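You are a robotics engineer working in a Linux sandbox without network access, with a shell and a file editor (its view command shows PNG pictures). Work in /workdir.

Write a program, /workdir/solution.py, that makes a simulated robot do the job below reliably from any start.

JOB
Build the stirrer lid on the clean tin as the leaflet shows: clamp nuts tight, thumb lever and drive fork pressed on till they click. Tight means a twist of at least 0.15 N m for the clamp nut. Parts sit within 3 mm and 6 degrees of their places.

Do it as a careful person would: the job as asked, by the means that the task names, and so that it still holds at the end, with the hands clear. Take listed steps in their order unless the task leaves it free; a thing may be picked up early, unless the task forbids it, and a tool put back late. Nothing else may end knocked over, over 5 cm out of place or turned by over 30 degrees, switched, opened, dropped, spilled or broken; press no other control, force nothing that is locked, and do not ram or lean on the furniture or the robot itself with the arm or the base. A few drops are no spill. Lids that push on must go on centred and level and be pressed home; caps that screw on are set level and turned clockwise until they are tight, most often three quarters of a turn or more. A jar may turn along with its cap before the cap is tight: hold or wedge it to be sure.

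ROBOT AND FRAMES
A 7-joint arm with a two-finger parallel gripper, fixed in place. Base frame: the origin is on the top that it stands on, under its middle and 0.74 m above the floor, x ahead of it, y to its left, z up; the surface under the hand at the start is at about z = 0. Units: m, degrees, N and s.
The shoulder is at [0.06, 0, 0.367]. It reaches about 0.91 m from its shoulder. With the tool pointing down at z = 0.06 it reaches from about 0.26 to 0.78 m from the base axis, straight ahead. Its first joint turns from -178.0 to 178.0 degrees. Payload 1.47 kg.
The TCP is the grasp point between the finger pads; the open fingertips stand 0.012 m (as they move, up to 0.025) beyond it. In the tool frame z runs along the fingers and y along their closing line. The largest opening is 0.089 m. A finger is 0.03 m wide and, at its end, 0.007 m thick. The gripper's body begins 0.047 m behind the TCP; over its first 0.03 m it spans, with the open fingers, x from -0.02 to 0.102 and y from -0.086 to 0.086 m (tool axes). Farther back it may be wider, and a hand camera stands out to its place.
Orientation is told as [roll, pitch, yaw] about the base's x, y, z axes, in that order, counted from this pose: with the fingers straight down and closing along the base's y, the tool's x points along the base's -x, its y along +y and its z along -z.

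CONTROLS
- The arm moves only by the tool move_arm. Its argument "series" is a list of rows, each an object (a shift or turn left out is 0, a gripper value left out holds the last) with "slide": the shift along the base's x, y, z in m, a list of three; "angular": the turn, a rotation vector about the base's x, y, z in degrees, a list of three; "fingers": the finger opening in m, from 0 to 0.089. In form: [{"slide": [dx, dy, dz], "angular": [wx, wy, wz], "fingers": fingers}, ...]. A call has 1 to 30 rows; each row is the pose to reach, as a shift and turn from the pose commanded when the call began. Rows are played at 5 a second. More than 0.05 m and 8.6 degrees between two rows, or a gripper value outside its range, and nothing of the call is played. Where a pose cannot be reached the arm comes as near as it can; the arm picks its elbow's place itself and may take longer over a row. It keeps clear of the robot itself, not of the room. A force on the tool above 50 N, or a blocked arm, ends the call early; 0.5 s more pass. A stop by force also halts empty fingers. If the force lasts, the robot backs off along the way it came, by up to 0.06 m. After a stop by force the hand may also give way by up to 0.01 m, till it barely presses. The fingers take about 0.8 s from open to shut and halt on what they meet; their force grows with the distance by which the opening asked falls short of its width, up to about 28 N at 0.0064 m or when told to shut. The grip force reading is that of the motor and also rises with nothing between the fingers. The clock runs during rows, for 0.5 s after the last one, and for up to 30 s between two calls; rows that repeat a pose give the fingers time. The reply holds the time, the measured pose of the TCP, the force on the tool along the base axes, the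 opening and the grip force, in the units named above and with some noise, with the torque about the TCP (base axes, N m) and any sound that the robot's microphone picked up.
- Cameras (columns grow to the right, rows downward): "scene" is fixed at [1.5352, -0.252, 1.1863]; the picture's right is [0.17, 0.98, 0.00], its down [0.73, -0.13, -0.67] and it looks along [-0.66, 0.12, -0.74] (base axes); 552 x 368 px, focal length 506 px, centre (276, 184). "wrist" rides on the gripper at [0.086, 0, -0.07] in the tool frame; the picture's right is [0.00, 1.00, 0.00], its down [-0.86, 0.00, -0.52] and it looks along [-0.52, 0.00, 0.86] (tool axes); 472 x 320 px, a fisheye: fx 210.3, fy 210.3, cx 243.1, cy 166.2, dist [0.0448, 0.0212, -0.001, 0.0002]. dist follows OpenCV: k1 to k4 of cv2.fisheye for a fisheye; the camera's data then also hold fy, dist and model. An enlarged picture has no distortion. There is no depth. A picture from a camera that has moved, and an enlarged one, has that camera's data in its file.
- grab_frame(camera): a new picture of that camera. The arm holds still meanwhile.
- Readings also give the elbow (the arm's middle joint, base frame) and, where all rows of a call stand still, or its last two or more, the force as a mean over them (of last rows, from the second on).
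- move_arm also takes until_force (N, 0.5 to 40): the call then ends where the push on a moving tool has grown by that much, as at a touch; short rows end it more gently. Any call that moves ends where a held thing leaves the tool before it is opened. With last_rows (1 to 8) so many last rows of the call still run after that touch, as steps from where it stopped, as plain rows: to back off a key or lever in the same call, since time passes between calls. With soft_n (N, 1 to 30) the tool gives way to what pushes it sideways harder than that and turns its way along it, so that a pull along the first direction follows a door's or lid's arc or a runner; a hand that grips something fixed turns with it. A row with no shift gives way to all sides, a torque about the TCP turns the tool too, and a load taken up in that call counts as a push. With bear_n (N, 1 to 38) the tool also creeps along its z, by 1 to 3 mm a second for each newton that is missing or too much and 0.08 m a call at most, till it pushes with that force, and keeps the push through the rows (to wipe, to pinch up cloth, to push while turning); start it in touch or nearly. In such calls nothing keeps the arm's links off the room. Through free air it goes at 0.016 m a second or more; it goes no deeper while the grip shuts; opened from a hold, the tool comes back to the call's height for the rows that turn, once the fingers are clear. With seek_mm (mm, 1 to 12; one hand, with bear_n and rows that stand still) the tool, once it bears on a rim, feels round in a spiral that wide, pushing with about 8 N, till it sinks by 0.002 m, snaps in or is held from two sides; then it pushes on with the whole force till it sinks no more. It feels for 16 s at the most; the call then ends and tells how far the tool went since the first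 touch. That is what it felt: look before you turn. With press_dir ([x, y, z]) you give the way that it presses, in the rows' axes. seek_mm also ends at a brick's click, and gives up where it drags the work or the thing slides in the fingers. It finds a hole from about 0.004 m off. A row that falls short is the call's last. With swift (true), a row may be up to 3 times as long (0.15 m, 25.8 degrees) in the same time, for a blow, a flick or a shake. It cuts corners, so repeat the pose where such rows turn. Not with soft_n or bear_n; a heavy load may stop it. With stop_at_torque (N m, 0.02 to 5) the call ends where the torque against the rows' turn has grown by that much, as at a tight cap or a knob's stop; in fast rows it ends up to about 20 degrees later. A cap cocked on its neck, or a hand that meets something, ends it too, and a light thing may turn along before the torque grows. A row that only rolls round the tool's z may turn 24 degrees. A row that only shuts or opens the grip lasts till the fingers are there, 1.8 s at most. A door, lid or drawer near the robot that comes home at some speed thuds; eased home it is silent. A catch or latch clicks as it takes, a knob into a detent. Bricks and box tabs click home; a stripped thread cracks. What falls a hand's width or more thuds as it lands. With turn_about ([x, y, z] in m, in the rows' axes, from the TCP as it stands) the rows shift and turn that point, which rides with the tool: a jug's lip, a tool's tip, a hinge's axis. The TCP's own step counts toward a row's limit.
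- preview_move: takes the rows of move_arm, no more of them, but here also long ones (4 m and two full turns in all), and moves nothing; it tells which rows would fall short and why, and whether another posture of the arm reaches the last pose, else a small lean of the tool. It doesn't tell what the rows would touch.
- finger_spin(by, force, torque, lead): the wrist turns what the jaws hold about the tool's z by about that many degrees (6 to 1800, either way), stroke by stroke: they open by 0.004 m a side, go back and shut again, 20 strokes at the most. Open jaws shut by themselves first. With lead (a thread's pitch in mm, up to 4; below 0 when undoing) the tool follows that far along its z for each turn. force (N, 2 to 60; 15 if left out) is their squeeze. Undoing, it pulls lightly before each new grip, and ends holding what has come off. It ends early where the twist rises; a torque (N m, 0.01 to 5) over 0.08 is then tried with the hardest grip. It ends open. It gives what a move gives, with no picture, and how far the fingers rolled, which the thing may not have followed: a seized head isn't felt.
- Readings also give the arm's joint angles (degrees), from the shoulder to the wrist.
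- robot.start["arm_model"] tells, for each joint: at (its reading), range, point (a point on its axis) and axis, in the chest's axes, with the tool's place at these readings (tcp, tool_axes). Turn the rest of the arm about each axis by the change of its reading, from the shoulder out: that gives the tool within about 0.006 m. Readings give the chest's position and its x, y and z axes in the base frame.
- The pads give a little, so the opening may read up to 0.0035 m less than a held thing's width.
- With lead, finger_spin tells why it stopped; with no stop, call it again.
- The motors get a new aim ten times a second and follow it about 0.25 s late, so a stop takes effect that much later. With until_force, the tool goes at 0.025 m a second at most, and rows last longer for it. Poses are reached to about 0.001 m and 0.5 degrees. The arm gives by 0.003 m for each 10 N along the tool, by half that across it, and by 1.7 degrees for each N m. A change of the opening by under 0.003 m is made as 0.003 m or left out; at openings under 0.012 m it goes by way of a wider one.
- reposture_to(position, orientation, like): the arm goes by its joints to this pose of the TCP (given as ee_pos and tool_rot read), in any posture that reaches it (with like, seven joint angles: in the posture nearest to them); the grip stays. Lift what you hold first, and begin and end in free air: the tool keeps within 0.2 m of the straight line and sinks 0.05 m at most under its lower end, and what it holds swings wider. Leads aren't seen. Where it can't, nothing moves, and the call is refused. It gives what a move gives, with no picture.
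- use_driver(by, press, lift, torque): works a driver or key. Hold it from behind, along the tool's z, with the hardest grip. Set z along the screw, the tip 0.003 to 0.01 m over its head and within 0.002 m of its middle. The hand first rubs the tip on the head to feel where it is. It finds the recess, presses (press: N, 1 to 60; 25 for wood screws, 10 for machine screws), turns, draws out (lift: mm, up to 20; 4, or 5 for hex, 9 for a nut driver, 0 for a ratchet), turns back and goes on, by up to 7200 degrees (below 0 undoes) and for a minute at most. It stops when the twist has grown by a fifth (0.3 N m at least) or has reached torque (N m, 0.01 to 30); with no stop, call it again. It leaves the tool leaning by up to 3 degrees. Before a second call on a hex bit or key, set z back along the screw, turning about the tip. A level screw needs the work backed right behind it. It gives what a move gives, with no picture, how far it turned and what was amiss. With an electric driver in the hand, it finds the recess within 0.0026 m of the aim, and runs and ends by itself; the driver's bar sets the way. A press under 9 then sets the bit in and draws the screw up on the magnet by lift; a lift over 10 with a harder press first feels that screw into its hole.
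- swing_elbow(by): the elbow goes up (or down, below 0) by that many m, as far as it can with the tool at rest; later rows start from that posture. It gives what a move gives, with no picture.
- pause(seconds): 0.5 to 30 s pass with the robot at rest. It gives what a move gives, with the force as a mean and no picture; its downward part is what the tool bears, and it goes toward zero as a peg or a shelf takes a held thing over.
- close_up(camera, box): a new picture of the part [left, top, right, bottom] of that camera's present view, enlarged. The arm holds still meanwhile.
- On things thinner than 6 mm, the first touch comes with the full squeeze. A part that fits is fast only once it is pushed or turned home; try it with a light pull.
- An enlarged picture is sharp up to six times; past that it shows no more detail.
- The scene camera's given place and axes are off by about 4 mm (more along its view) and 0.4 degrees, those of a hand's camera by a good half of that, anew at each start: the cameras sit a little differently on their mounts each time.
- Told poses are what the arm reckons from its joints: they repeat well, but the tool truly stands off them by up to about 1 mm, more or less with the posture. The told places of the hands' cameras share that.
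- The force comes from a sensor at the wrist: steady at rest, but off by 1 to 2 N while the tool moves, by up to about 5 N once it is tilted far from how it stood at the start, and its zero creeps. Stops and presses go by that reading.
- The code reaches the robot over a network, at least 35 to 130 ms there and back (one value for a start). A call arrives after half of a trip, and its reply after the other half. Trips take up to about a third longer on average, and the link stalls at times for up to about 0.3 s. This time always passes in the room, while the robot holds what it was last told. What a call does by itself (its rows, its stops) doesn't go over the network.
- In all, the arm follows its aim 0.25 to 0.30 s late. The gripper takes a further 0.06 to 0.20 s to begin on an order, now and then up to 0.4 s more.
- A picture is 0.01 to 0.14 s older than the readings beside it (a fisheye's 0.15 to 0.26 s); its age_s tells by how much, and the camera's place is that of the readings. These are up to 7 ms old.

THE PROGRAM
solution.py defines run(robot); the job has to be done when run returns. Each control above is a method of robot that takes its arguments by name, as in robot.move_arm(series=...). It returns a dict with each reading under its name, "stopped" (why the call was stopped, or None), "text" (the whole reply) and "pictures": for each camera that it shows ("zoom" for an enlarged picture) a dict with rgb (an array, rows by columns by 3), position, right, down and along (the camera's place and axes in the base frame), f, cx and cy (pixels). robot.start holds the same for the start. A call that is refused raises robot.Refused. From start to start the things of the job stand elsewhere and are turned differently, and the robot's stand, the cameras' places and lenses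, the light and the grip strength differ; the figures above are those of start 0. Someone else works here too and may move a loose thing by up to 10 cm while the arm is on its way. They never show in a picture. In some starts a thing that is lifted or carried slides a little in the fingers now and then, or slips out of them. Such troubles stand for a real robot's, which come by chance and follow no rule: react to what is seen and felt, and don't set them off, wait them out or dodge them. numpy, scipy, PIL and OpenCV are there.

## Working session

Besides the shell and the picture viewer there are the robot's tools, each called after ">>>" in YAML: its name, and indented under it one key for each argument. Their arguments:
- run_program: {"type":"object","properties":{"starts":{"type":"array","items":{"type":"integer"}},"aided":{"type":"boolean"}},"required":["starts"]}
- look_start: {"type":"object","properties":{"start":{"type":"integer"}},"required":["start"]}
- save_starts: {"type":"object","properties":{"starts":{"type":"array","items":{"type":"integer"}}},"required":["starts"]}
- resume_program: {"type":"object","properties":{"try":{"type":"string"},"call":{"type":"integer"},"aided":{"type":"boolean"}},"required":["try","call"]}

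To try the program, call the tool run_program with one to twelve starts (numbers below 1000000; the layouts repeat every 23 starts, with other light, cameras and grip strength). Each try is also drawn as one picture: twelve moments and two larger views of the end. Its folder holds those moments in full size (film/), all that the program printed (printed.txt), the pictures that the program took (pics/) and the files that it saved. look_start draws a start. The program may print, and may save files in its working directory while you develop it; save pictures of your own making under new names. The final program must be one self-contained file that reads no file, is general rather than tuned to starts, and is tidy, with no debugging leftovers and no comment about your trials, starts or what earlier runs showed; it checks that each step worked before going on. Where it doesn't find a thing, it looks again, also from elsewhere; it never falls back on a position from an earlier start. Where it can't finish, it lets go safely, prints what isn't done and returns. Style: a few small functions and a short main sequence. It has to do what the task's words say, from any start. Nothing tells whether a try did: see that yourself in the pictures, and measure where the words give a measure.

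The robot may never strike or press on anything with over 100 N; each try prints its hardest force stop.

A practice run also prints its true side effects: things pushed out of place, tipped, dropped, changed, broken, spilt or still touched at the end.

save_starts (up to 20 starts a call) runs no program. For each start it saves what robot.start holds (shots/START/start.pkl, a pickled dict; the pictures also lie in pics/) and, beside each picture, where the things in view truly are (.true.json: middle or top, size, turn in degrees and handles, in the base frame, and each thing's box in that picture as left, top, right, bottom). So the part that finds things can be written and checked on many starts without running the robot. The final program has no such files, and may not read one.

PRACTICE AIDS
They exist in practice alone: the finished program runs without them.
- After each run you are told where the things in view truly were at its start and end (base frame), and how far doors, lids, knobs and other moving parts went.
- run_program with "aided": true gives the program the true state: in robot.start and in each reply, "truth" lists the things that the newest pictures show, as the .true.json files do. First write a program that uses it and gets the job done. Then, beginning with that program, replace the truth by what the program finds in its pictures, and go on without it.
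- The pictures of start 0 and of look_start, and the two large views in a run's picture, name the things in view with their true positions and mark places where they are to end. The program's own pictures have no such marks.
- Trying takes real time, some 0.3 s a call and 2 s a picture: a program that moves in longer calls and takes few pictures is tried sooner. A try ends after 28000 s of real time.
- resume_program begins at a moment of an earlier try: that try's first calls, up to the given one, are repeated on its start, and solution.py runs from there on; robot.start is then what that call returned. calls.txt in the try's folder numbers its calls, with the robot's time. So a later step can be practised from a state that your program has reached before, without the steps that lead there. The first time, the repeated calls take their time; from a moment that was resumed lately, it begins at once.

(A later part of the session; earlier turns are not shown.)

>>> run_program:
  starts: [1,7,8,9,10,11,23,25,26,27,28,29]

```text
start 1: the program ran to its end; ended at 2425 s after 1424 calls; force stops 0; side effects: none; picture: runs/025_start1/film.png
truly, at the start (base frame, m): stirrer paddle middle [0.242, 0.106, 0.092], turned 38.0 degrees; stirrer lid middle [0.7, 0.004, 0.027], turned 128.0 degrees; shaft seal middle [0.521, -0.186, 0.007], turned -35.0 degrees; rim clamp middle [0.553, 0.232, 0.007], turned 169.0 degrees; rim clamp middle [0.259, 0.373, 0.007], turned -69.0 degrees; rim clamp middle [0.255, 0.23, 0.007], turned 116.0 degrees; rim clamp middle [0.4, 0.126, 0.007], turned -130.0 degrees; pouring slide middle [0.407, -0.089, 0.012], turned -30.0 degrees; lever spring middle [0.537, 0.109, 0.009], turned -141.0 degrees; clamp nut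 middle [0.323, 0.153, 0.011], turned 103.0 degrees; clamp nut middle [0.337, 0.016, 0.011], turned -19.0 degrees; clamp nut middle [0.291, 0.408, 0.011], turned 152.0 degrees; clamp nut middle [0.483, 0.157, 0.011], turned 142.0 degrees; thumb lever middle [0.713, -0.244, 0.006], turned 65.0 degrees; drive fork middle [0.744, -0.323, 0.008], turned 19.0 degrees; clamp rest middle [0.389, 0.29, 0.006], turned 135.0 degrees
truly, at the end (base frame, m): stirrer paddle middle [0.495, -0.001, 0.104], turned -43.0 degrees; stirrer lid middle [0.476, 0.018, 0.152], turned 135.0 degrees; shaft seal middle [0.495, -0.001, 0.166], turned -38.0 degrees; rim clamp middle [0.485, -0.051, 0.14], turned -100.0 degrees; rim clamp middle [0.445, -0.009, 0.14], turned -170.0 degrees; rim clamp middle [0.544, 0.007, 0.14], turned 10.0 degrees; rim clamp middle [0.503, 0.049, 0.14], turned 79.0 degrees; pouring slide middle [0.526, -0.033, 0.157], turned 135.0 degrees; lever spring middle [0.45, 0.042, 0.16], turned 112.0 degrees; clamp nut middle [0.502, 0.042, 0.166], turned 125.0 degrees; clamp nut middle [0.538, 0.007, 0.166], turned 50.0 degrees; clamp nut middle [0.451, -0.009, 0.166], turned 154.0 degrees; clamp nut middle [0.486, -0.044, 0.166], turned 121.0 degrees; thumb lever middle [0.451, 0.042, 0.176], turned 136.0 degrees; drive fork middle [0.495, -0.001, 0.198], turned -45.0 degrees
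survey 69 491
drops from None
Trying again: the clamp is not where it was.
Trying again: the spring has shifted.
Trying again: the lever does not click.
Trying again: the lever was missed by the grip.
done 1424 4733

start 7: the program ran to its end; ended at 1839 s after 1106 calls; force stops 0; side effects: none; picture: runs/025_start7/film.png
truly, at the start (base frame, m): stirrer paddle middle [0.25, -0.139, 0.092], turned -64.0 degrees; stirrer lid middle [0.789, -0.245, 0.027], turned -126.0 degrees; shaft seal middle [0.624, -0.278, 0.007], turned -5.0 degrees; rim clamp middle [0.708, 0.026, 0.007], turned -95.0 degrees; rim clamp middle [0.305, 0.043, 0.007], turned -46.0 degrees; rim clamp middle [0.521, 0.161, 0.007], turned -21.0 degrees; rim clamp middle [0.301, 0.174, 0.007], turned 79.0 degrees; pouring slide middle [0.621, 0.014, 0.012], turned -106.0 degrees; lever spring middle [0.348, -0.095, 0.009], turned 108.0 degrees; clamp nut middle [0.683, -0.066, 0.011], turned -9.0 degrees; clamp nut middle [0.428, -0.183, 0.011], turned 93.0 degrees; clamp nut middle [0.343, 0.124, 0.011], turned 164.0 degrees; clamp nut middle [0.468, -0.04, 0.011], turned 97.0 degrees; thumb lever middle [0.511, -0.266, 0.006], turned 171.0 degrees; drive fork middle [0.756, -0.429, 0.008], turned -106.0 degrees; clamp rest middle [0.46, 0.148, 0.006], turned 135.0 degrees
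truly, at the end (base frame, m): stirrer paddle middle [0.565, -0.142, 0.104], turned -46.0 degrees; stirrer lid middle [0.547, -0.123, 0.152], turned 133.0 degrees; shaft seal middle [0.566, -0.142, 0.166], turned -7.0 degrees; rim clamp middle [0.615, -0.136, 0.14], turned 8.0 degrees; rim clamp middle [0.515, -0.15, 0.14], turned -174.0 degrees; rim clamp middle [0.554, -0.193, 0.14], turned -98.0 degrees; rim clamp middle [0.575, -0.094, 0.14], turned 85.0 degrees; pouring slide middle [0.596, -0.177, 0.157], turned -47.0 degrees; clamp nut middle [0.574, -0.1, 0.166], turned 24.0 degrees; clamp nut middle [0.556, -0.186, 0.166], turned -114.0 degrees; clamp nut middle [0.521, -0.149, 0.166], turned -158.0 degrees; clamp nut middle [0.608, -0.137, 0.166], turned 52.0 degrees; thumb lever middle [0.524, -0.098, 0.176], turned 132.0 degrees; drive fork middle [0.756, -0.429, 0.008], turned -106.0 degrees; clamp rest middle [0.46, 0.148, 0.006], turned 135.0 degrees
survey 69 494
drops from None
Trying again: no fork can be gripped.
Trying again: no fork can be gripped.
Trying again: no fork can be gripped.
Trying again: no fork can be gripped.
Trying again: no fork can be gripped.
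Trying again: no fork can be gripped.
Trying again: no fork can be gripped.
Trying again: no fork can be gripped.
step 14 failed Setback('the fork does not come to its place') 1106

start 8: the program ran to its end; ended at 2016 s after 1187 calls; force stops 0; side effects: none; picture: runs/025_start8/film.png
truly, at the start (base frame, m): stirrer paddle middle [0.229, 0.143, 0.092], turned -112.0 degrees; stirrer lid middle [0.849, -0.229, 0.027], turned 41.0 degrees; shaft seal middle [0.349, -0.04, 0.007], turned -31.0 degrees; rim clamp middle [0.562, 0.102, 0.007], turned 57.0 degrees; rim clamp middle [0.38, 0.152, 0.007], turned 134.0 degrees; rim clamp middle [0.295, 0.216, 0.007], turned 161.0 degrees; rim clamp middle [0.488, 0.253, 0.007], turned 75.0 degrees; pouring slide middle [0.426, 0.072, 0.012], turned -158.0 degrees; lever spring middle [0.565, 0.226, 0.009], turned 37.0 degrees; clamp nut middle [0.702, 0.113, 0.011], turned 162.0 degrees; clamp nut middle [0.418, 0.344, 0.011], turned -79.0 degrees; clamp nut middle [0.282, 0.328, 0.011], turned 141.0 degrees; clamp nut middle [0.483, 0.133, 0.011], turned -45.0 degrees; thumb lever middle [0.394, -0.133, 0.006], turned 154.0 degrees; drive fork middle [0.669, -0.247, 0.008], turned 81.0 degrees; leaflet middle [0.589, -0.393, 0.133], turned 131.0 degrees
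truly, at the end (base frame, m): stirrer paddle middle [0.532, -0.036, 0.104], turned 134.0 degrees; stirrer lid middle [0.513, -0.017, 0.152], turned 134.0 degrees; shaft seal middle [0.532, -0.036, 0.166], turned -40.0 degrees; rim clamp middle [0.582, -0.029, 0.14], turned 8.0 degrees; rim clamp middle [0.541, 0.014, 0.14], turned 76.0 degrees; rim clamp middle [0.482, -0.045, 0.14], turned -170.0 degrees; rim clamp middle [0.522, -0.086, 0.14], turned -100.0 degrees; pouring slide middle [0.564, -0.07, 0.157], turned 134.0 degrees; lever spring middle [0.489, 0.008, 0.16], turned -18.0 degrees; clamp nut middle [0.539, 0.007, 0.166], turned 147.0 degrees; clamp nut middle [0.523, -0.08, 0.166], turned 133.0 degrees; clamp nut middle [0.575, -0.029, 0.166], turned 145.0 degrees; clamp nut middle [0.488, -0.044, 0.166], turned 150.0 degrees; thumb lever middle [0.489, 0.007, 0.176], turned 134.0 degrees; drive fork middle [0.532, -0.036, 0.198], turned 133.0 degrees
survey 69 466
drops from None
Trying again: the lid is not where it was.
done 1187 3871

start 9: the program did not end by itself; ended at 29 s after 32 calls; force stops 0; side effects: none; picture: runs/025_start9/film.png
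truly, at the start (base frame, m): stirrer paddle middle [0.263, 0.077, 0.092], turned -132.0 degrees; stirrer lid middle [0.81, -0.215, 0.027], turned 169.0 degrees; shaft seal middle [0.359, 0.123, 0.007], turned -58.0 degrees; rim clamp middle [0.328, 0.26, 0.007], turned -50.0 degrees; rim clamp middle [0.378, 0.183, 0.007], turned 80.0 degrees; rim clamp middle [0.575, 0.09, 0.007], turned 86.0 degrees; rim clamp middle [0.248, 0.254, 0.007], turned -17.0 degrees; pouring slide middle [0.797, -0.007, 0.012], turned -158.0 degrees; lever spring middle [0.602, 0.139, 0.009], turned -10.0 degrees; clamp nut middle [0.539, 0.162, 0.011], turned 68.0 degrees; clamp nut middle [0.356, -0.036, 0.011], turned -28.0 degrees; clamp nut middle [0.208, 0.178, 0.011], turned -89.0 degrees; clamp nut middle [0.508, 0.251, 0.011], turned 94.0 degrees; thumb lever middle [0.329, -0.111, 0.006], turned -162.0 degrees; drive fork middle [0.672, -0.116, 0.008], turned -82.0 degrees; clamp rest middle [0.389, 0.29, 0.006], turned 135.0 degrees
truly, at the end (base frame, m): stirrer paddle middle [0.263, 0.077, 0.092], turned -132.0 degrees; stirrer lid middle [0.81, -0.215, 0.027], turned 169.0 degrees; shaft seal middle [0.359, 0.123, 0.007], turned -58.0 degrees; rim clamp middle [0.328, 0.26, 0.007], turned -50.0 degrees; rim clamp middle [0.378, 0.183, 0.007], turned 80.0 degrees; rim clamp middle [0.575, 0.09, 0.007], turned 86.0 degrees; rim clamp middle [0.248, 0.254, 0.007], turned -17.0 degrees; pouring slide middle [0.797, -0.007, 0.012], turned -158.0 degrees; clamp nut middle [0.539, 0.162, 0.011], turned 68.0 degrees; clamp nut middle [0.356, -0.036, 0.011], turned -28.0 degrees; clamp nut middle [0.208, 0.178, 0.011], turned -89.0 degrees; clamp nut middle [0.508, 0.251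, 0.011], turned 94.0 degrees; thumb lever middle [0.329, -0.111, 0.006], turned -162.0 degrees; drive fork middle [0.672, -0.116, 0.008], turned -82.0 degrees

start 10: the program ran to its end; ended at 1883 s after 1145 calls; force stops 0; side effects: none; picture: runs/025_start10/film.png
truly, at the start (base frame, m): stirrer paddle middle [0.768, -0.366, 0.092], turned 19.0 degrees; stirrer lid middle [0.219, -0.23, 0.027], turned -39.0 degrees; shaft seal middle [0.331, 0.035, 0.007], turned 168.0 degrees; rim clamp middle [0.411, -0.488, 0.007], turned 64.0 degrees; rim clamp middle [0.398, -0.362, 0.007], turned 133.0 degrees; rim clamp middle [0.47, -0.519, 0.007], turned 0.0 degrees; rim clamp middle [0.484, -0.357, 0.007], turned -129.0 degrees; pouring slide middle [0.647, -0.245, 0.012], turned -11.0 degrees; lever spring middle [0.629, -0.543, 0.009], turned 22.0 degrees; clamp nut middle [0.316, -0.363, 0.011], turned 44.0 degrees; clamp nut middle [0.516, -0.388, 0.011], turned -157.0 degrees; clamp nut middle [0.577, -0.176, 0.011], turned 92.0 degrees; clamp nut middle [0.576, -0.448, 0.011], turned 71.0 degrees; thumb lever middle [0.322, -0.045, 0.006], turned -126.0 degrees; drive fork middle [0.352, -0.087, 0.008], turned -117.0 degrees; leaflet middle [0.479, 0.136, 0.133], turned -36.0 degrees
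truly, at the end (base frame, m): stirrer paddle middle [0.424, -0.212, 0.104], turned -44.0 degrees; stirrer lid middle [0.443, -0.23, 0.152], turned -44.0 degrees; shaft seal middle [0.424, -0.212, 0.166], turned 131.0 degrees; rim clamp middle [0.375, -0.22, 0.14], turned -175.0 degrees; rim clamp middle [0.432, -0.162, 0.14], turned 79.0 degrees; rim clamp middle [0.474, -0.202, 0.14], turned 11.0 degrees; rim clamp middle [0.416, -0.26, 0.14], turned -96.0 degrees; pouring slide middle [0.392, -0.179, 0.157], turned -44.0 degrees; clamp nut middle [0.467, -0.203, 0.166], turned 172.0 degrees; clamp nut middle [0.431, -0.168, 0.166], turned -125.0 degrees; clamp nut middle [0.381, -0.219, 0.166], turned -146.0 degrees; clamp nut middle [0.417, -0.255, 0.166], turned -5.0 degrees; thumb lever middle [0.467, -0.254, 0.176], turned -45.0 degrees; drive fork middle [0.424, -0.212, 0.198], turned -44.0 degrees
survey 69 492
drops from None
Trying again: the nut was missed by the grip.
done 1145 3922

start 11: the program ran to its end; ended at 2082 s after 1194 calls; force stops 0; side effects: none; picture: runs/025_start11/film.png
truly, at the start (base frame, m): stirrer paddle middle [0.256, 0.02, 0.092], turned 135.0 degrees; stirrer lid middle [0.815, -0.24, 0.027], turned -15.0 degrees; shaft seal middle [0.639, -0.209, 0.007], turned -72.0 degrees; rim clamp middle [0.312, 0.209, 0.007], turned 172.0 degrees; rim clamp middle [0.65, 0.152, 0.007], turned -125.0 degrees; rim clamp middle [0.355, -0.046, 0.007], turned -165.0 degrees; rim clamp middle [0.504, 0.314, 0.007], turned -158.0 degrees; pouring slide middle [0.654, 0.022, 0.012], turned 96.0 degrees; lever spring middle [0.389, 0.022, 0.009], turned 13.0 degrees; clamp nut middle [0.397, 0.199,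 0.011], turned 167.0 degrees; clamp nut middle [0.176, 0.092, 0.011], turned -12.0 degrees; clamp nut middle [0.467, 0.082, 0.011], turned 122.0 degrees; clamp nut middle [0.563, 0.065, 0.011], turned -84.0 degrees; thumb lever middle [0.4, -0.124, 0.006], turned 162.0 degrees; drive fork middle [0.649, -0.279, 0.008], turned -56.0 degrees; clamp rest middle [0.46, 0.219, 0.006], turned 135.0 degrees
truly, at the end (base frame, m): stirrer paddle middle [0.566, -0.07, 0.104], turned 133.0 degrees; stirrer lid middle [0.546, -0.051, 0.152], turned 136.0 degrees; shaft seal middle [0.566, -0.07, 0.166], turned -80.0 degrees; rim clamp middle [0.517, -0.079, 0.14], turned -168.0 degrees; rim clamp middle [0.614, -0.061, 0.14], turned 12.0 degrees; rim clamp middle [0.573, -0.02, 0.14], turned 85.0 degrees; rim clamp middle [0.558, -0.12, 0.14], turned -101.0 degrees; pouring slide middle [0.599, -0.101, 0.157], turned 136.0 degrees; clamp nut middle [0.559, -0.113, 0.166], turned 138.0 degrees; clamp nut middle [0.572, -0.026, 0.166], turned -78.0 degrees; clamp nut middle [0.609, -0.061, 0.166], turned 77.0 degrees; clamp nut middle [0.522, -0.078, 0.166], turned 153.0 degrees; thumb lever middle [0.522, -0.027, 0.176], turned 134.0 degrees; drive fork middle [0.566, -0.07, 0.198], turned 136.0 degrees
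survey 69 493
drops from None
Trying again: the slide is not where it was.
done 1194 3969

start 23: the program ran to its end; ended at 7715 s after 6642 calls; force stops 0; side effects: wt nut on the floor; picture: runs/025_start23/film.png
truly, at the start (base frame, m): stirrer paddle middle [0.302, -0.105, 0.092], turned 107.0 degrees; stirrer lid middle [0.793, -0.236, 0.027], turned -69.0 degrees; shaft seal middle [0.619, -0.265, 0.007], turned 160.0 degrees; rim clamp middle [0.489, 0.22, 0.007], turned -33.0 degrees; rim clamp middle [0.447, -0.197, 0.007], turned -43.0 degrees; rim clamp middle [0.362, 0.185, 0.007], turned -123.0 degrees; rim clamp middle [0.248, 0.096, 0.007], turned 96.0 degrees; pouring slide middle [0.558, 0.087, 0.012], turned 157.0 degrees; lever spring middle [0.457, 0.092, 0.009], turned 18.0 degrees; clamp nut middle [0.662, -0.025, 0.011], turned -159.0 degrees; clamp nut middle [0.306, 0.122, 0.011], turned -26.0 degrees; clamp nut middle [0.335, 0.079, 0.011], turned 85.0 degrees; clamp nut middle [0.306, 0.295, 0.011], turned 63.0 degrees; thumb lever middle [0.667, -0.333, 0.006], turned -140.0 degrees; drive fork middle [0.708, -0.438, 0.008], turned -127.0 degrees; clamp rest middle [0.424, 0.184, 0.006], turned 135.0 degrees
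truly, at the end (base frame, m): stirrer lid middle [0.512, -0.086, 0.152], turned 135.0 degrees; shaft seal middle [0.531, -0.105, 0.169], turned 119.0 degrees; rim clamp middle [0.481, -0.115, 0.14], turned -168.0 degrees; rim clamp middle [0.522, -0.155, 0.14], turned -94.0 degrees; rim clamp middle [0.582, -0.096, 0.14], turned 10.0 degrees; rim clamp middle [0.134, 0.16, 0.012], turned 148.0 degrees; pouring slide middle [0.563, -0.137, 0.157], turned -45.0 degrees; clamp nut middle [0.524, -0.148, 0.166], turned -167.0 degrees; clamp nut middle [0.488, -0.113, 0.166], turned -154.0 degrees; clamp nut middle [0.306, 0.295, 0.011], turned 63.0 degrees; thumb lever middle [0.488, -0.062, 0.172], turned 135.0 degrees; drive fork middle [0.779, -0.502, 0.008], turned -115.0 degrees
 out of the hand.
Trying again: the clamp slipped out of the hand.
Trying again: the clamp slipped out of the hand.
Trying again: the clamp slipped out of the hand.
Trying again: a clamp is nowhere to be seen.
Trying again: a clamp is nowhere to be seen.
Trying again: a clamp is nowhere to be seen.
Trying again: a clamp is nowhere to be seen.
Trying again: a clamp is nowhere to be seen.
Trying again: a clamp is nowhere to be seen.
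Trying again: a clamp is nowhere to be seen.
step 6 failed Setback('the clamp does not come to its place') 2215
Trying again: the nut slipped out of the hand.
Trying again: the nut slipped out of the hand.
Trying again: the nut slipped out of the hand.
Trying again: a nut is nowhere to be seen.
Trying again: a nut is nowhere to be seen.
Trying again: a nut is nowhere to be seen.
Trying again: a nut is nowhere to be seen.
Trying again: a nut is nowhere to be seen.
Trying again: a nut is nowhere to be seen.
Trying again: a nut is nowhere to be seen.
step 9 failed Setback('the nut does not come to its place') 4092
Trying again: a nut is nowhere to be seen.
Trying again: a nut is nowhere to be seen.
Trying again: a nut is nowhere to be seen.
Trying again: a nut is nowhere to be seen.
Trying again: a nut is nowhere to be seen.
Trying again: a nut is nowhere to be seen.
Trying again: a nut is nowhere to be seen.
Trying again: a nut is nowhere to be seen.
step 10 failed Setback('the nut does not come to its place') 5823
Trying again: the slide slipped out of the hand.
Trying again: the spring slipped out of the hand.
Trying again: the spring cannot be reached as it seemed.
step 12 failed AttributeError("'NoneType' object has no attribute 'points'") 6038
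Trying again: the lever slipped out of the hand.
Trying again: the lever does not click.
Trying again: the lever does not click.
Trying again: the lever does not click.
Trying again: the lever does not click.
Trying again: the lever does not sit right.
Trying again: the lever does not click.
Trying again: the lever does not click.
step 13 failed Setback('the lever does not come to its place') 6606
Trying again: the fork slipped out of the hand.
Trying again: no fork can be gripped.
Trying again: no fork can be gripped.
Trying again: no fork can be gripped.
Trying again: no fork can be gripped.
Trying again: no fork can be gripped.
Trying again: no fork can be gripped.
Trying again: no fork can be gripped.
step 14 failed Setback('the fork does not come to its place') 6639
done 6642 11502

start 25: the program did not end by itself; ended at 243 s after 187 calls; force stops 0; side effects: none; picture: runs/025_start25/film.png
truly, at the start (base frame, m): stirrer paddle middle [0.274, -0.022, 0.092], turned -135.0 degrees; stirrer lid middle [0.838, -0.286, 0.027], turned -158.0 degrees; shaft seal middle [0.598, -0.225, 0.007], turned 126.0 degrees; rim clamp middle [0.603, 0.054, 0.007], turned 63.0 degrees; rim clamp middle [0.282, 0.28, 0.007], turned 165.0 degrees; rim clamp middle [0.311, 0.117, 0.007], turned -48.0 degrees; rim clamp middle [0.635, 0.117, 0.007], turned 17.0 degrees; pouring slide middle [0.363, 0.021, 0.012], turned -36.0 degrees; lever spring middle [0.409, 0.185, 0.009], turned 84.0 degrees; clamp nut middle [0.577, 0.146, 0.011], turned -174.0 degrees; clamp nut middle [0.324, 0.209, 0.011], turned 7.0 degrees; clamp nut middle [0.368, 0.411, 0.011], turned -58.0 degrees; clamp nut middle [0.451, 0.119, 0.011], turned 80.0 degrees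; thumb lever middle [0.785, -0.038, 0.006], turned -162.0 degrees; drive fork middle [0.627, -0.112, 0.008], turned 158.0 degrees; clamp rest middle [0.424, 0.255, 0.006], turned 135.0 degrees
truly, at the end (base frame, m): stirrer paddle middle [0.531, -0.035, 0.104], turned -43.0 degrees; stirrer lid middle [0.838, -0.286, 0.027], turned -158.0 degrees; shaft seal middle [0.598, -0.225, 0.007], turned 126.0 degrees; rim clamp middle [0.603, 0.054, 0.007], turned 63.0 degrees; rim clamp middle [0.282, 0.28, 0.007], turned 165.0 degrees; rim clamp middle [0.311, 0.117, 0.007], turned -48.0 degrees; rim clamp middle [0.635, 0.117, 0.007], turned 17.0 degrees; pouring slide middle [0.363, 0.021, 0.012], turned -36.0 degrees; lever spring middle [0.409, 0.185, 0.009], turned 84.0 degrees; clamp nut middle [0.577, 0.146, 0.011], turned -174.0 degrees; clamp nut middle [0.324, 0.209, 0.011], turned 7.0 degrees; clamp nut middle [0.368, 0.411, 0.011], turned -58.0 degrees; clamp nut middle [0.451, 0.119, 0.011], turned 80.0 degrees; thumb lever middle [0.785, -0.038, 0.006], turned -162.0 degrees; drive fork middle [0.502, 0.221, 0.008], turned 120.0 degrees; clamp rest middle [0.424, 0.253, 0.006], turned 135.0 degrees
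survey 69 499
drops from 0
Trying again: the paddle slipped out of the hand.

start 26: the program did not end by itself; ended at 24 s after 32 calls; force stops 0; side effects: none; picture: runs/025_start26/film.png
truly, at the start (base frame, m): stirrer paddle middle [0.269, -0.118, 0.092], turned 48.0 degrees; stirrer lid middle [0.738, -0.097, 0.027], turned -55.0 degrees; shaft seal middle [0.433, 0.024, 0.007], turned -178.0 degrees; rim clamp middle [0.339, 0.177, 0.007], turned 19.0 degrees; rim clamp middle [0.57, 0.089, 0.007], turned 19.0 degrees; rim clamp middle [0.39, -0.141, 0.007], turned -88.0 degrees; rim clamp middle [0.469, 0.231, 0.007], turned 130.0 degrees; pouring slide middle [0.665, -0.223, 0.012], turned -37.0 degrees; lever spring middle [0.348, 0.002, 0.009], turned 141.0 degrees; clamp nut middle [0.558, 0.141, 0.011], turned -29.0 degrees; clamp nut middle [0.627, 0.025, 0.011], turned -115.0 degrees; clamp nut middle [0.268, 0.082, 0.011], turned -145.0 degrees; clamp nut middle [0.349, 0.36, 0.011], turned -46.0 degrees; thumb lever middle [0.625, -0.378, 0.006], turned -45.0 degrees; drive fork middle [0.558, -0.249, 0.008], turned 61.0 degrees; clamp rest middle [0.424, 0.184, 0.006], turned 135.0 degrees
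truly, at the end (base frame, m): stirrer paddle middle [0.269, -0.118, 0.092], turned 48.0 degrees; stirrer lid middle [0.738, -0.097, 0.027], turned -55.0 degrees; shaft seal middle [0.433, 0.024, 0.007], turned -178.0 degrees; rim clamp middle [0.339, 0.177, 0.007], turned 19.0 degrees; rim clamp middle [0.57, 0.089, 0.007], turned 19.0 degrees; rim clamp middle [0.39, -0.141, 0.007], turned -88.0 degrees; rim clamp middle [0.469, 0.231, 0.007], turned 130.0 degrees; pouring slide middle [0.665, -0.223, 0.012], turned -37.0 degrees; clamp nut middle [0.558, 0.141, 0.011], turned -29.0 degrees; clamp nut middle [0.627, 0.025, 0.011], turned -115.0 degrees; clamp nut middle [0.268, 0.082, 0.011], turned -145.0 degrees; clamp nut middle [0.349, 0.36, 0.011], turned -46.0 degrees; thumb lever middle [0.625, -0.378, 0.006], turned -45.0 degrees; drive fork middle [0.558, -0.249, 0.008], turned 61.0 degrees

start 27: the program ran to its end; ended at 3197 s after 1989 calls; force stops 0; side effects: none; picture: runs/025_start27/film.png
truly, at the start (base frame, m): stirrer paddle middle [0.344, -0.185, 0.092], turned -139.0 degrees; stirrer lid middle [0.713, -0.223, 0.027], turned 54.0 degrees; shaft seal middle [0.61, -0.389, 0.007], turned -153.0 degrees; rim clamp middle [0.367, 0.272, 0.007], turned 53.0 degrees; rim clamp middle [0.566, 0.107, 0.007], turned 6.0 degrees; rim clamp middle [0.297, 0.095, 0.007], turned 30.0 degrees; rim clamp middle [0.439, 0.078, 0.007], turned 10.0 degrees; pouring slide middle [0.608, 0.033, 0.012], turned 50.0 degrees; lever spring middle [0.689, -0.039, 0.009], turned 113.0 degrees; clamp nut middle [0.4, -0.049, 0.011], turned 163.0 degrees; clamp nut middle [0.548, 0.193, 0.011], turned -152.0 degrees; clamp nut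 middle [0.347, 0.003, 0.011], turned -64.0 degrees; clamp nut middle [0.424, 0.003, 0.011], turned 166.0 degrees; thumb lever middle [0.534, -0.284, 0.006], turned -70.0 degrees; drive fork middle [0.795, -0.348, 0.008], turned 93.0 degrees; leaflet middle [0.539, -0.53, 0.133], turned 128.0 degrees
truly, at the end (base frame, m): stirrer lid middle [0.547, -0.123, 0.152], turned 133.0 degrees; shaft seal middle [0.566, -0.143, 0.166], turned -14.0 degrees; rim clamp middle [0.575, -0.093, 0.14], turned 76.0 degrees; rim clamp middle [0.516, -0.15, 0.14], turned -171.0 degrees; rim clamp middle [0.555, -0.192, 0.14], turned -103.0 degrees; rim clamp middle [0.615, -0.135, 0.14], turned 13.0 degrees; pouring slide middle [0.597, -0.176, 0.157], turned 133.0 degrees; clamp nut middle [0.574, -0.1, 0.166], turned 98.0 degrees; clamp nut middle [0.609, -0.136, 0.166], turned -24.0 degrees; clamp nut middle [0.522, -0.149, 0.166], turned 167.0 degrees; clamp nut middle [0.556, -0.186, 0.166], turned 119.0 degrees; thumb lever middle [0.524, -0.098, 0.176], turned 133.0 degrees; drive fork middle [0.723, -0.336, 0.008], turned -20.0 degrees
survey 69 488
drops from 2
Trying again: the lid has shifted.
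Trying again: the seal is not where it was.
Trying again: the seal slipped out of the hand.
Trying again: the clamp slipped out of the hand.
Trying again: the clamp slipped out of the hand.
Trying again: the clamp slipped out of the hand.
Trying again: the clamp slipped out of the hand.
Trying again: the nut slipped out of the hand.
Trying again: the nut slipped out of the hand.
Trying again: the nut slipped out of the hand.
Trying again: the nut slipped out of the hand.
Trying again: the slide slipped out of the hand.
Trying again: the spring slipped out of the hand.
Trying again: the spring does not sit right.
Trying again: the spring cannot be reached as it seemed.
Trying again: no spring can be gripped.
Trying again: no spring can be gripped.
Trying again: no spring can be gripped.
Trying again: no spring can be gripped.
Trying again: no spring can be gripped.
step 12 failed Setback('the spring does not come to its place') 1782
Trying again: the lever slipped out of the hand.
Trying again: the fork has shifted.
Trying again: the fork slipped out of the hand.
Trying again: no fork can be gripped.
Trying again: no fork can be gripped.
Trying again: no fork can be gripped.
Trying again: no fork can be gripped.
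Trying again: no fork can be gripped.
Trying again: no fork can be gripped.
step 14 failed Setback('the fork does not come to its place') 1986
done 1989 5239

start 28: the program ran to its end; ended at 1961 s after 1706 calls; force stops 0; side effects: none; picture: runs/025_start28/film.png
truly, at the start (base frame, m): stirrer paddle middle [0.266, 0.063, 0.092], turned -125.0 degrees; stirrer lid middle [0.807, -0.27, 0.027], turned 51.0 degrees; shaft seal middle [0.725, -0.1, 0.007], turned -115.0 degrees; rim clamp middle [0.385, -0.086, 0.007], turned 30.0 degrees; rim clamp middle [0.427, 0.021, 0.007], turned 113.0 degrees; rim clamp middle [0.619, 0.069, 0.007], turned -171.0 degrees; rim clamp middle [0.321, 0.191, 0.007], turned 49.0 degrees; pouring slide middle [0.774, -0.068, 0.012], turned 74.0 degrees; lever spring middle [0.435, -0.197, 0.009], turned 145.0 degrees; clamp nut middle [0.275, -0.064, 0.011], turned -166.0 degrees; clamp nut middle [0.324, -0.017, 0.011], turned -125.0 degrees; clamp nut middle [0.392, 0.092, 0.011], turned 127.0 degrees; clamp nut middle [0.585, 0.128, 0.011], turned 144.0 degrees; thumb lever middle [0.404, -0.142, 0.006], turned -146.0 degrees; drive fork middle [0.644, -0.202, 0.008], turned -140.0 degrees; leaflet middle [0.592, -0.472, 0.133], turned 133.0 degrees
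truly, at the end (base frame, m): stirrer paddle middle [0.566, -0.073, 0.104], turned 133.0 degrees; stirrer lid middle [0.914, -0.355, 0.026], turned 58.0 degrees; shaft seal middle [0.725, -0.1, 0.007], turned -115.0 degrees; rim clamp middle [0.385, -0.086, 0.007], turned 30.0 degrees; rim clamp middle [0.427, 0.021, 0.007], turned 113.0 degrees; rim clamp middle [0.619, 0.069, 0.007], turned -171.0 degrees; rim clamp middle [0.321, 0.191, 0.007], turned 49.0 degrees; pouring slide middle [0.774, -0.068, 0.012], turned 74.0 degrees; lever spring middle [0.435, -0.197, 0.009], turned 145.0 degrees; clamp nut middle [0.275, -0.064, 0.011], turned -166.0 degrees; clamp nut middle [0.324, -0.017, 0.011], turned -125.0 degrees; clamp nut middle [0.392, 0.092, 0.011], turned 127.0 degrees; clamp nut middle [0.585, 0.128, 0.011], turned 144.0 degrees; thumb lever middle [0.404, -0.142, 0.006], turned -146.0 degrees; drive fork middle [0.644, -0.202, 0.008], turned -140.0 degrees; clamp rest middle [0.46, 0.219, 0.006], turned 135.0 degrees
survey 69 375
drops from 0
Trying again: the paddle slipped out of the hand.
Trying again: the lid slipped out of the hand.
Trying again: a lid is nowhere to be seen.
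Trying again: a lid is nowhere to be seen.
Trying again: a lid is nowhere to be seen.
Trying again: a lid is nowhere to be seen.
Trying again: a lid is nowhere to be seen.
Trying again: a lid is nowhere to be seen.
Trying again: a lid is nowhere to be seen.
step 1 failed Setback('the lid does not come to its place') 1706

start 29: the program ran to its end; ended at 4342 s after 3129 calls; force stops 0; side effects: wt nut on the floor; picture: runs/025_start29/film.png
truly, at the start (base frame, m): stirrer paddle middle [0.32, 0.116, 0.092], turned -124.0 degrees; stirrer lid middle [0.801, -0.139, 0.027], turned 118.0 degrees; shaft seal middle [0.612, -0.055, 0.007], turned -126.0 degrees; rim clamp middle [0.308, -0.075, 0.007], turned -60.0 degrees; rim clamp middle [0.641, 0.122, 0.007], turned -69.0 degrees; rim clamp middle [0.21, 0.147, 0.007], turned -158.0 degrees; rim clamp middle [0.251, 0.298, 0.007], turned -134.0 degrees; pouring slide middle [0.498, 0.278, 0.012], turned -93.0 degrees; lever spring middle [0.247, 0.207, 0.009], turned 108.0 degrees; clamp nut middle [0.539, 0.222, 0.011], turned 79.0 degrees; clamp nut middle [0.568, 0.176, 0.011], turned 89.0 degrees; clamp nut middle [0.462, 0.347, 0.011], turned 146.0 degrees; clamp nut middle [0.351, 0.426, 0.011], turned 35.0 degrees; thumb lever middle [0.71, -0.326, 0.006], turned -87.0 degrees; drive fork middle [0.555, -0.184, 0.008], turned -90.0 degrees; leaflet middle [0.472, -0.359, 0.133], turned 132.0 degrees
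truly, at the end (base frame, m): stirrer paddle middle [0.495, 0.001, 0.104], turned 134.0 degrees; stirrer lid middle [0.476, 0.019, 0.152], turned 136.0 degrees; shaft seal middle [0.496, 0.001, 0.165], turned 106.0 degrees; rim clamp middle [0.544, 0.01, 0.14], turned 13.0 degrees; rim clamp middle [0.487, -0.05, 0.14], turned -98.0 degrees; rim clamp middle [0.445, -0.009, 0.14], turned -169.0 degrees; rim clamp middle [0.502, 0.05, 0.14], turned 80.0 degrees; pouring slide middle [0.527, -0.032, 0.157], turned 135.0 degrees; clamp nut middle [0.539, 0.222, 0.011], turned 79.0 degrees; clamp nut middle [0.494, 0.335, -0.729], turned -44.0 degrees; clamp nut middle [0.451, -0.008, 0.166], turned 176.0 degrees; clamp nut middle [0.538, 0.009, 0.166], turned -104.0 degrees; thumb lever middle [0.451, 0.043, 0.176], turned 135.0 degrees; drive fork middle [0.495, 0.001, 0.198], turned -45.0 degrees
lipped out of the hand.
Trying again: the clamp slipped out of the hand.
Trying again: the clamp has shifted.
Trying again: the clamp slipped out of the hand.
Trying again: the clamp slipped out of the hand.
Trying again: the clamp cannot be reached as it seemed.
Trying again: the clamp slipped out of the hand.
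Trying again: the nut slipped out of the hand.
Trying again: the nut slipped out of the hand.
Trying again: the arm stopped: stopped in row 13: the arm was blocked (forearm on something outside); the commanded pose is now the measured one.
Trying again: the arm stopped: stopped in row 19: the arm was blocked (forearm on something outside); the commanded pose is now the measured one.
Trying again: the arm stopped: stopped in row 19: the arm was blocked (forearm on something outside); the commanded pose is now the measured one.
Trying again: the arm stopped: stopped in row 21: the arm was blocked (forearm on something outside); the commanded pose is now the measured one.
Trying again: the arm stopped: stopped in row 18: the arm was blocked (forearm on something outside); the commanded pose is now the measured one.
Trying again: the arm stopped: stopped in row 22: the arm was blocked (forearm on something outside); the commanded pose is now the measured one.
Trying again: the arm stopped: stopped in row 23: the arm was blocked (forearm on something outside); the commanded pose is now the measured one.
step 8 failed Setback('the nut does not come to its place') 991
Trying again: the arm stopped: stopped in row 22: the arm was blocked (forearm on something outside); the commanded pose is now the measured one.
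Trying again: the arm stopped: stopped in row 22: the arm was blocked (forearm on something outside); the commanded pose is now the measured one.
Trying again: the nut is not where it was.
Trying again: the nut slipped out of the hand.
Trying again: the nut slipped out of the hand.
Trying again: a nut is nowhere to be seen.
Trying again: a nut is nowhere to be seen.
Trying again: a nut is nowhere to be seen.
Trying again: a nut is nowhere to be seen.
Trying again: a nut is nowhere to be seen.
Trying again: a nut is nowhere to be seen.
Trying again: a nut is nowhere to be seen.
step 10 failed Setback('the nut does not come to its place') 2704
Trying again: the slide slipped out of the hand.
Trying again: the spring slipped out of the hand.
Trying again: the lever slipped out of the hand.
Trying again: the fork slipped out of the hand.
done 3129 6701
```

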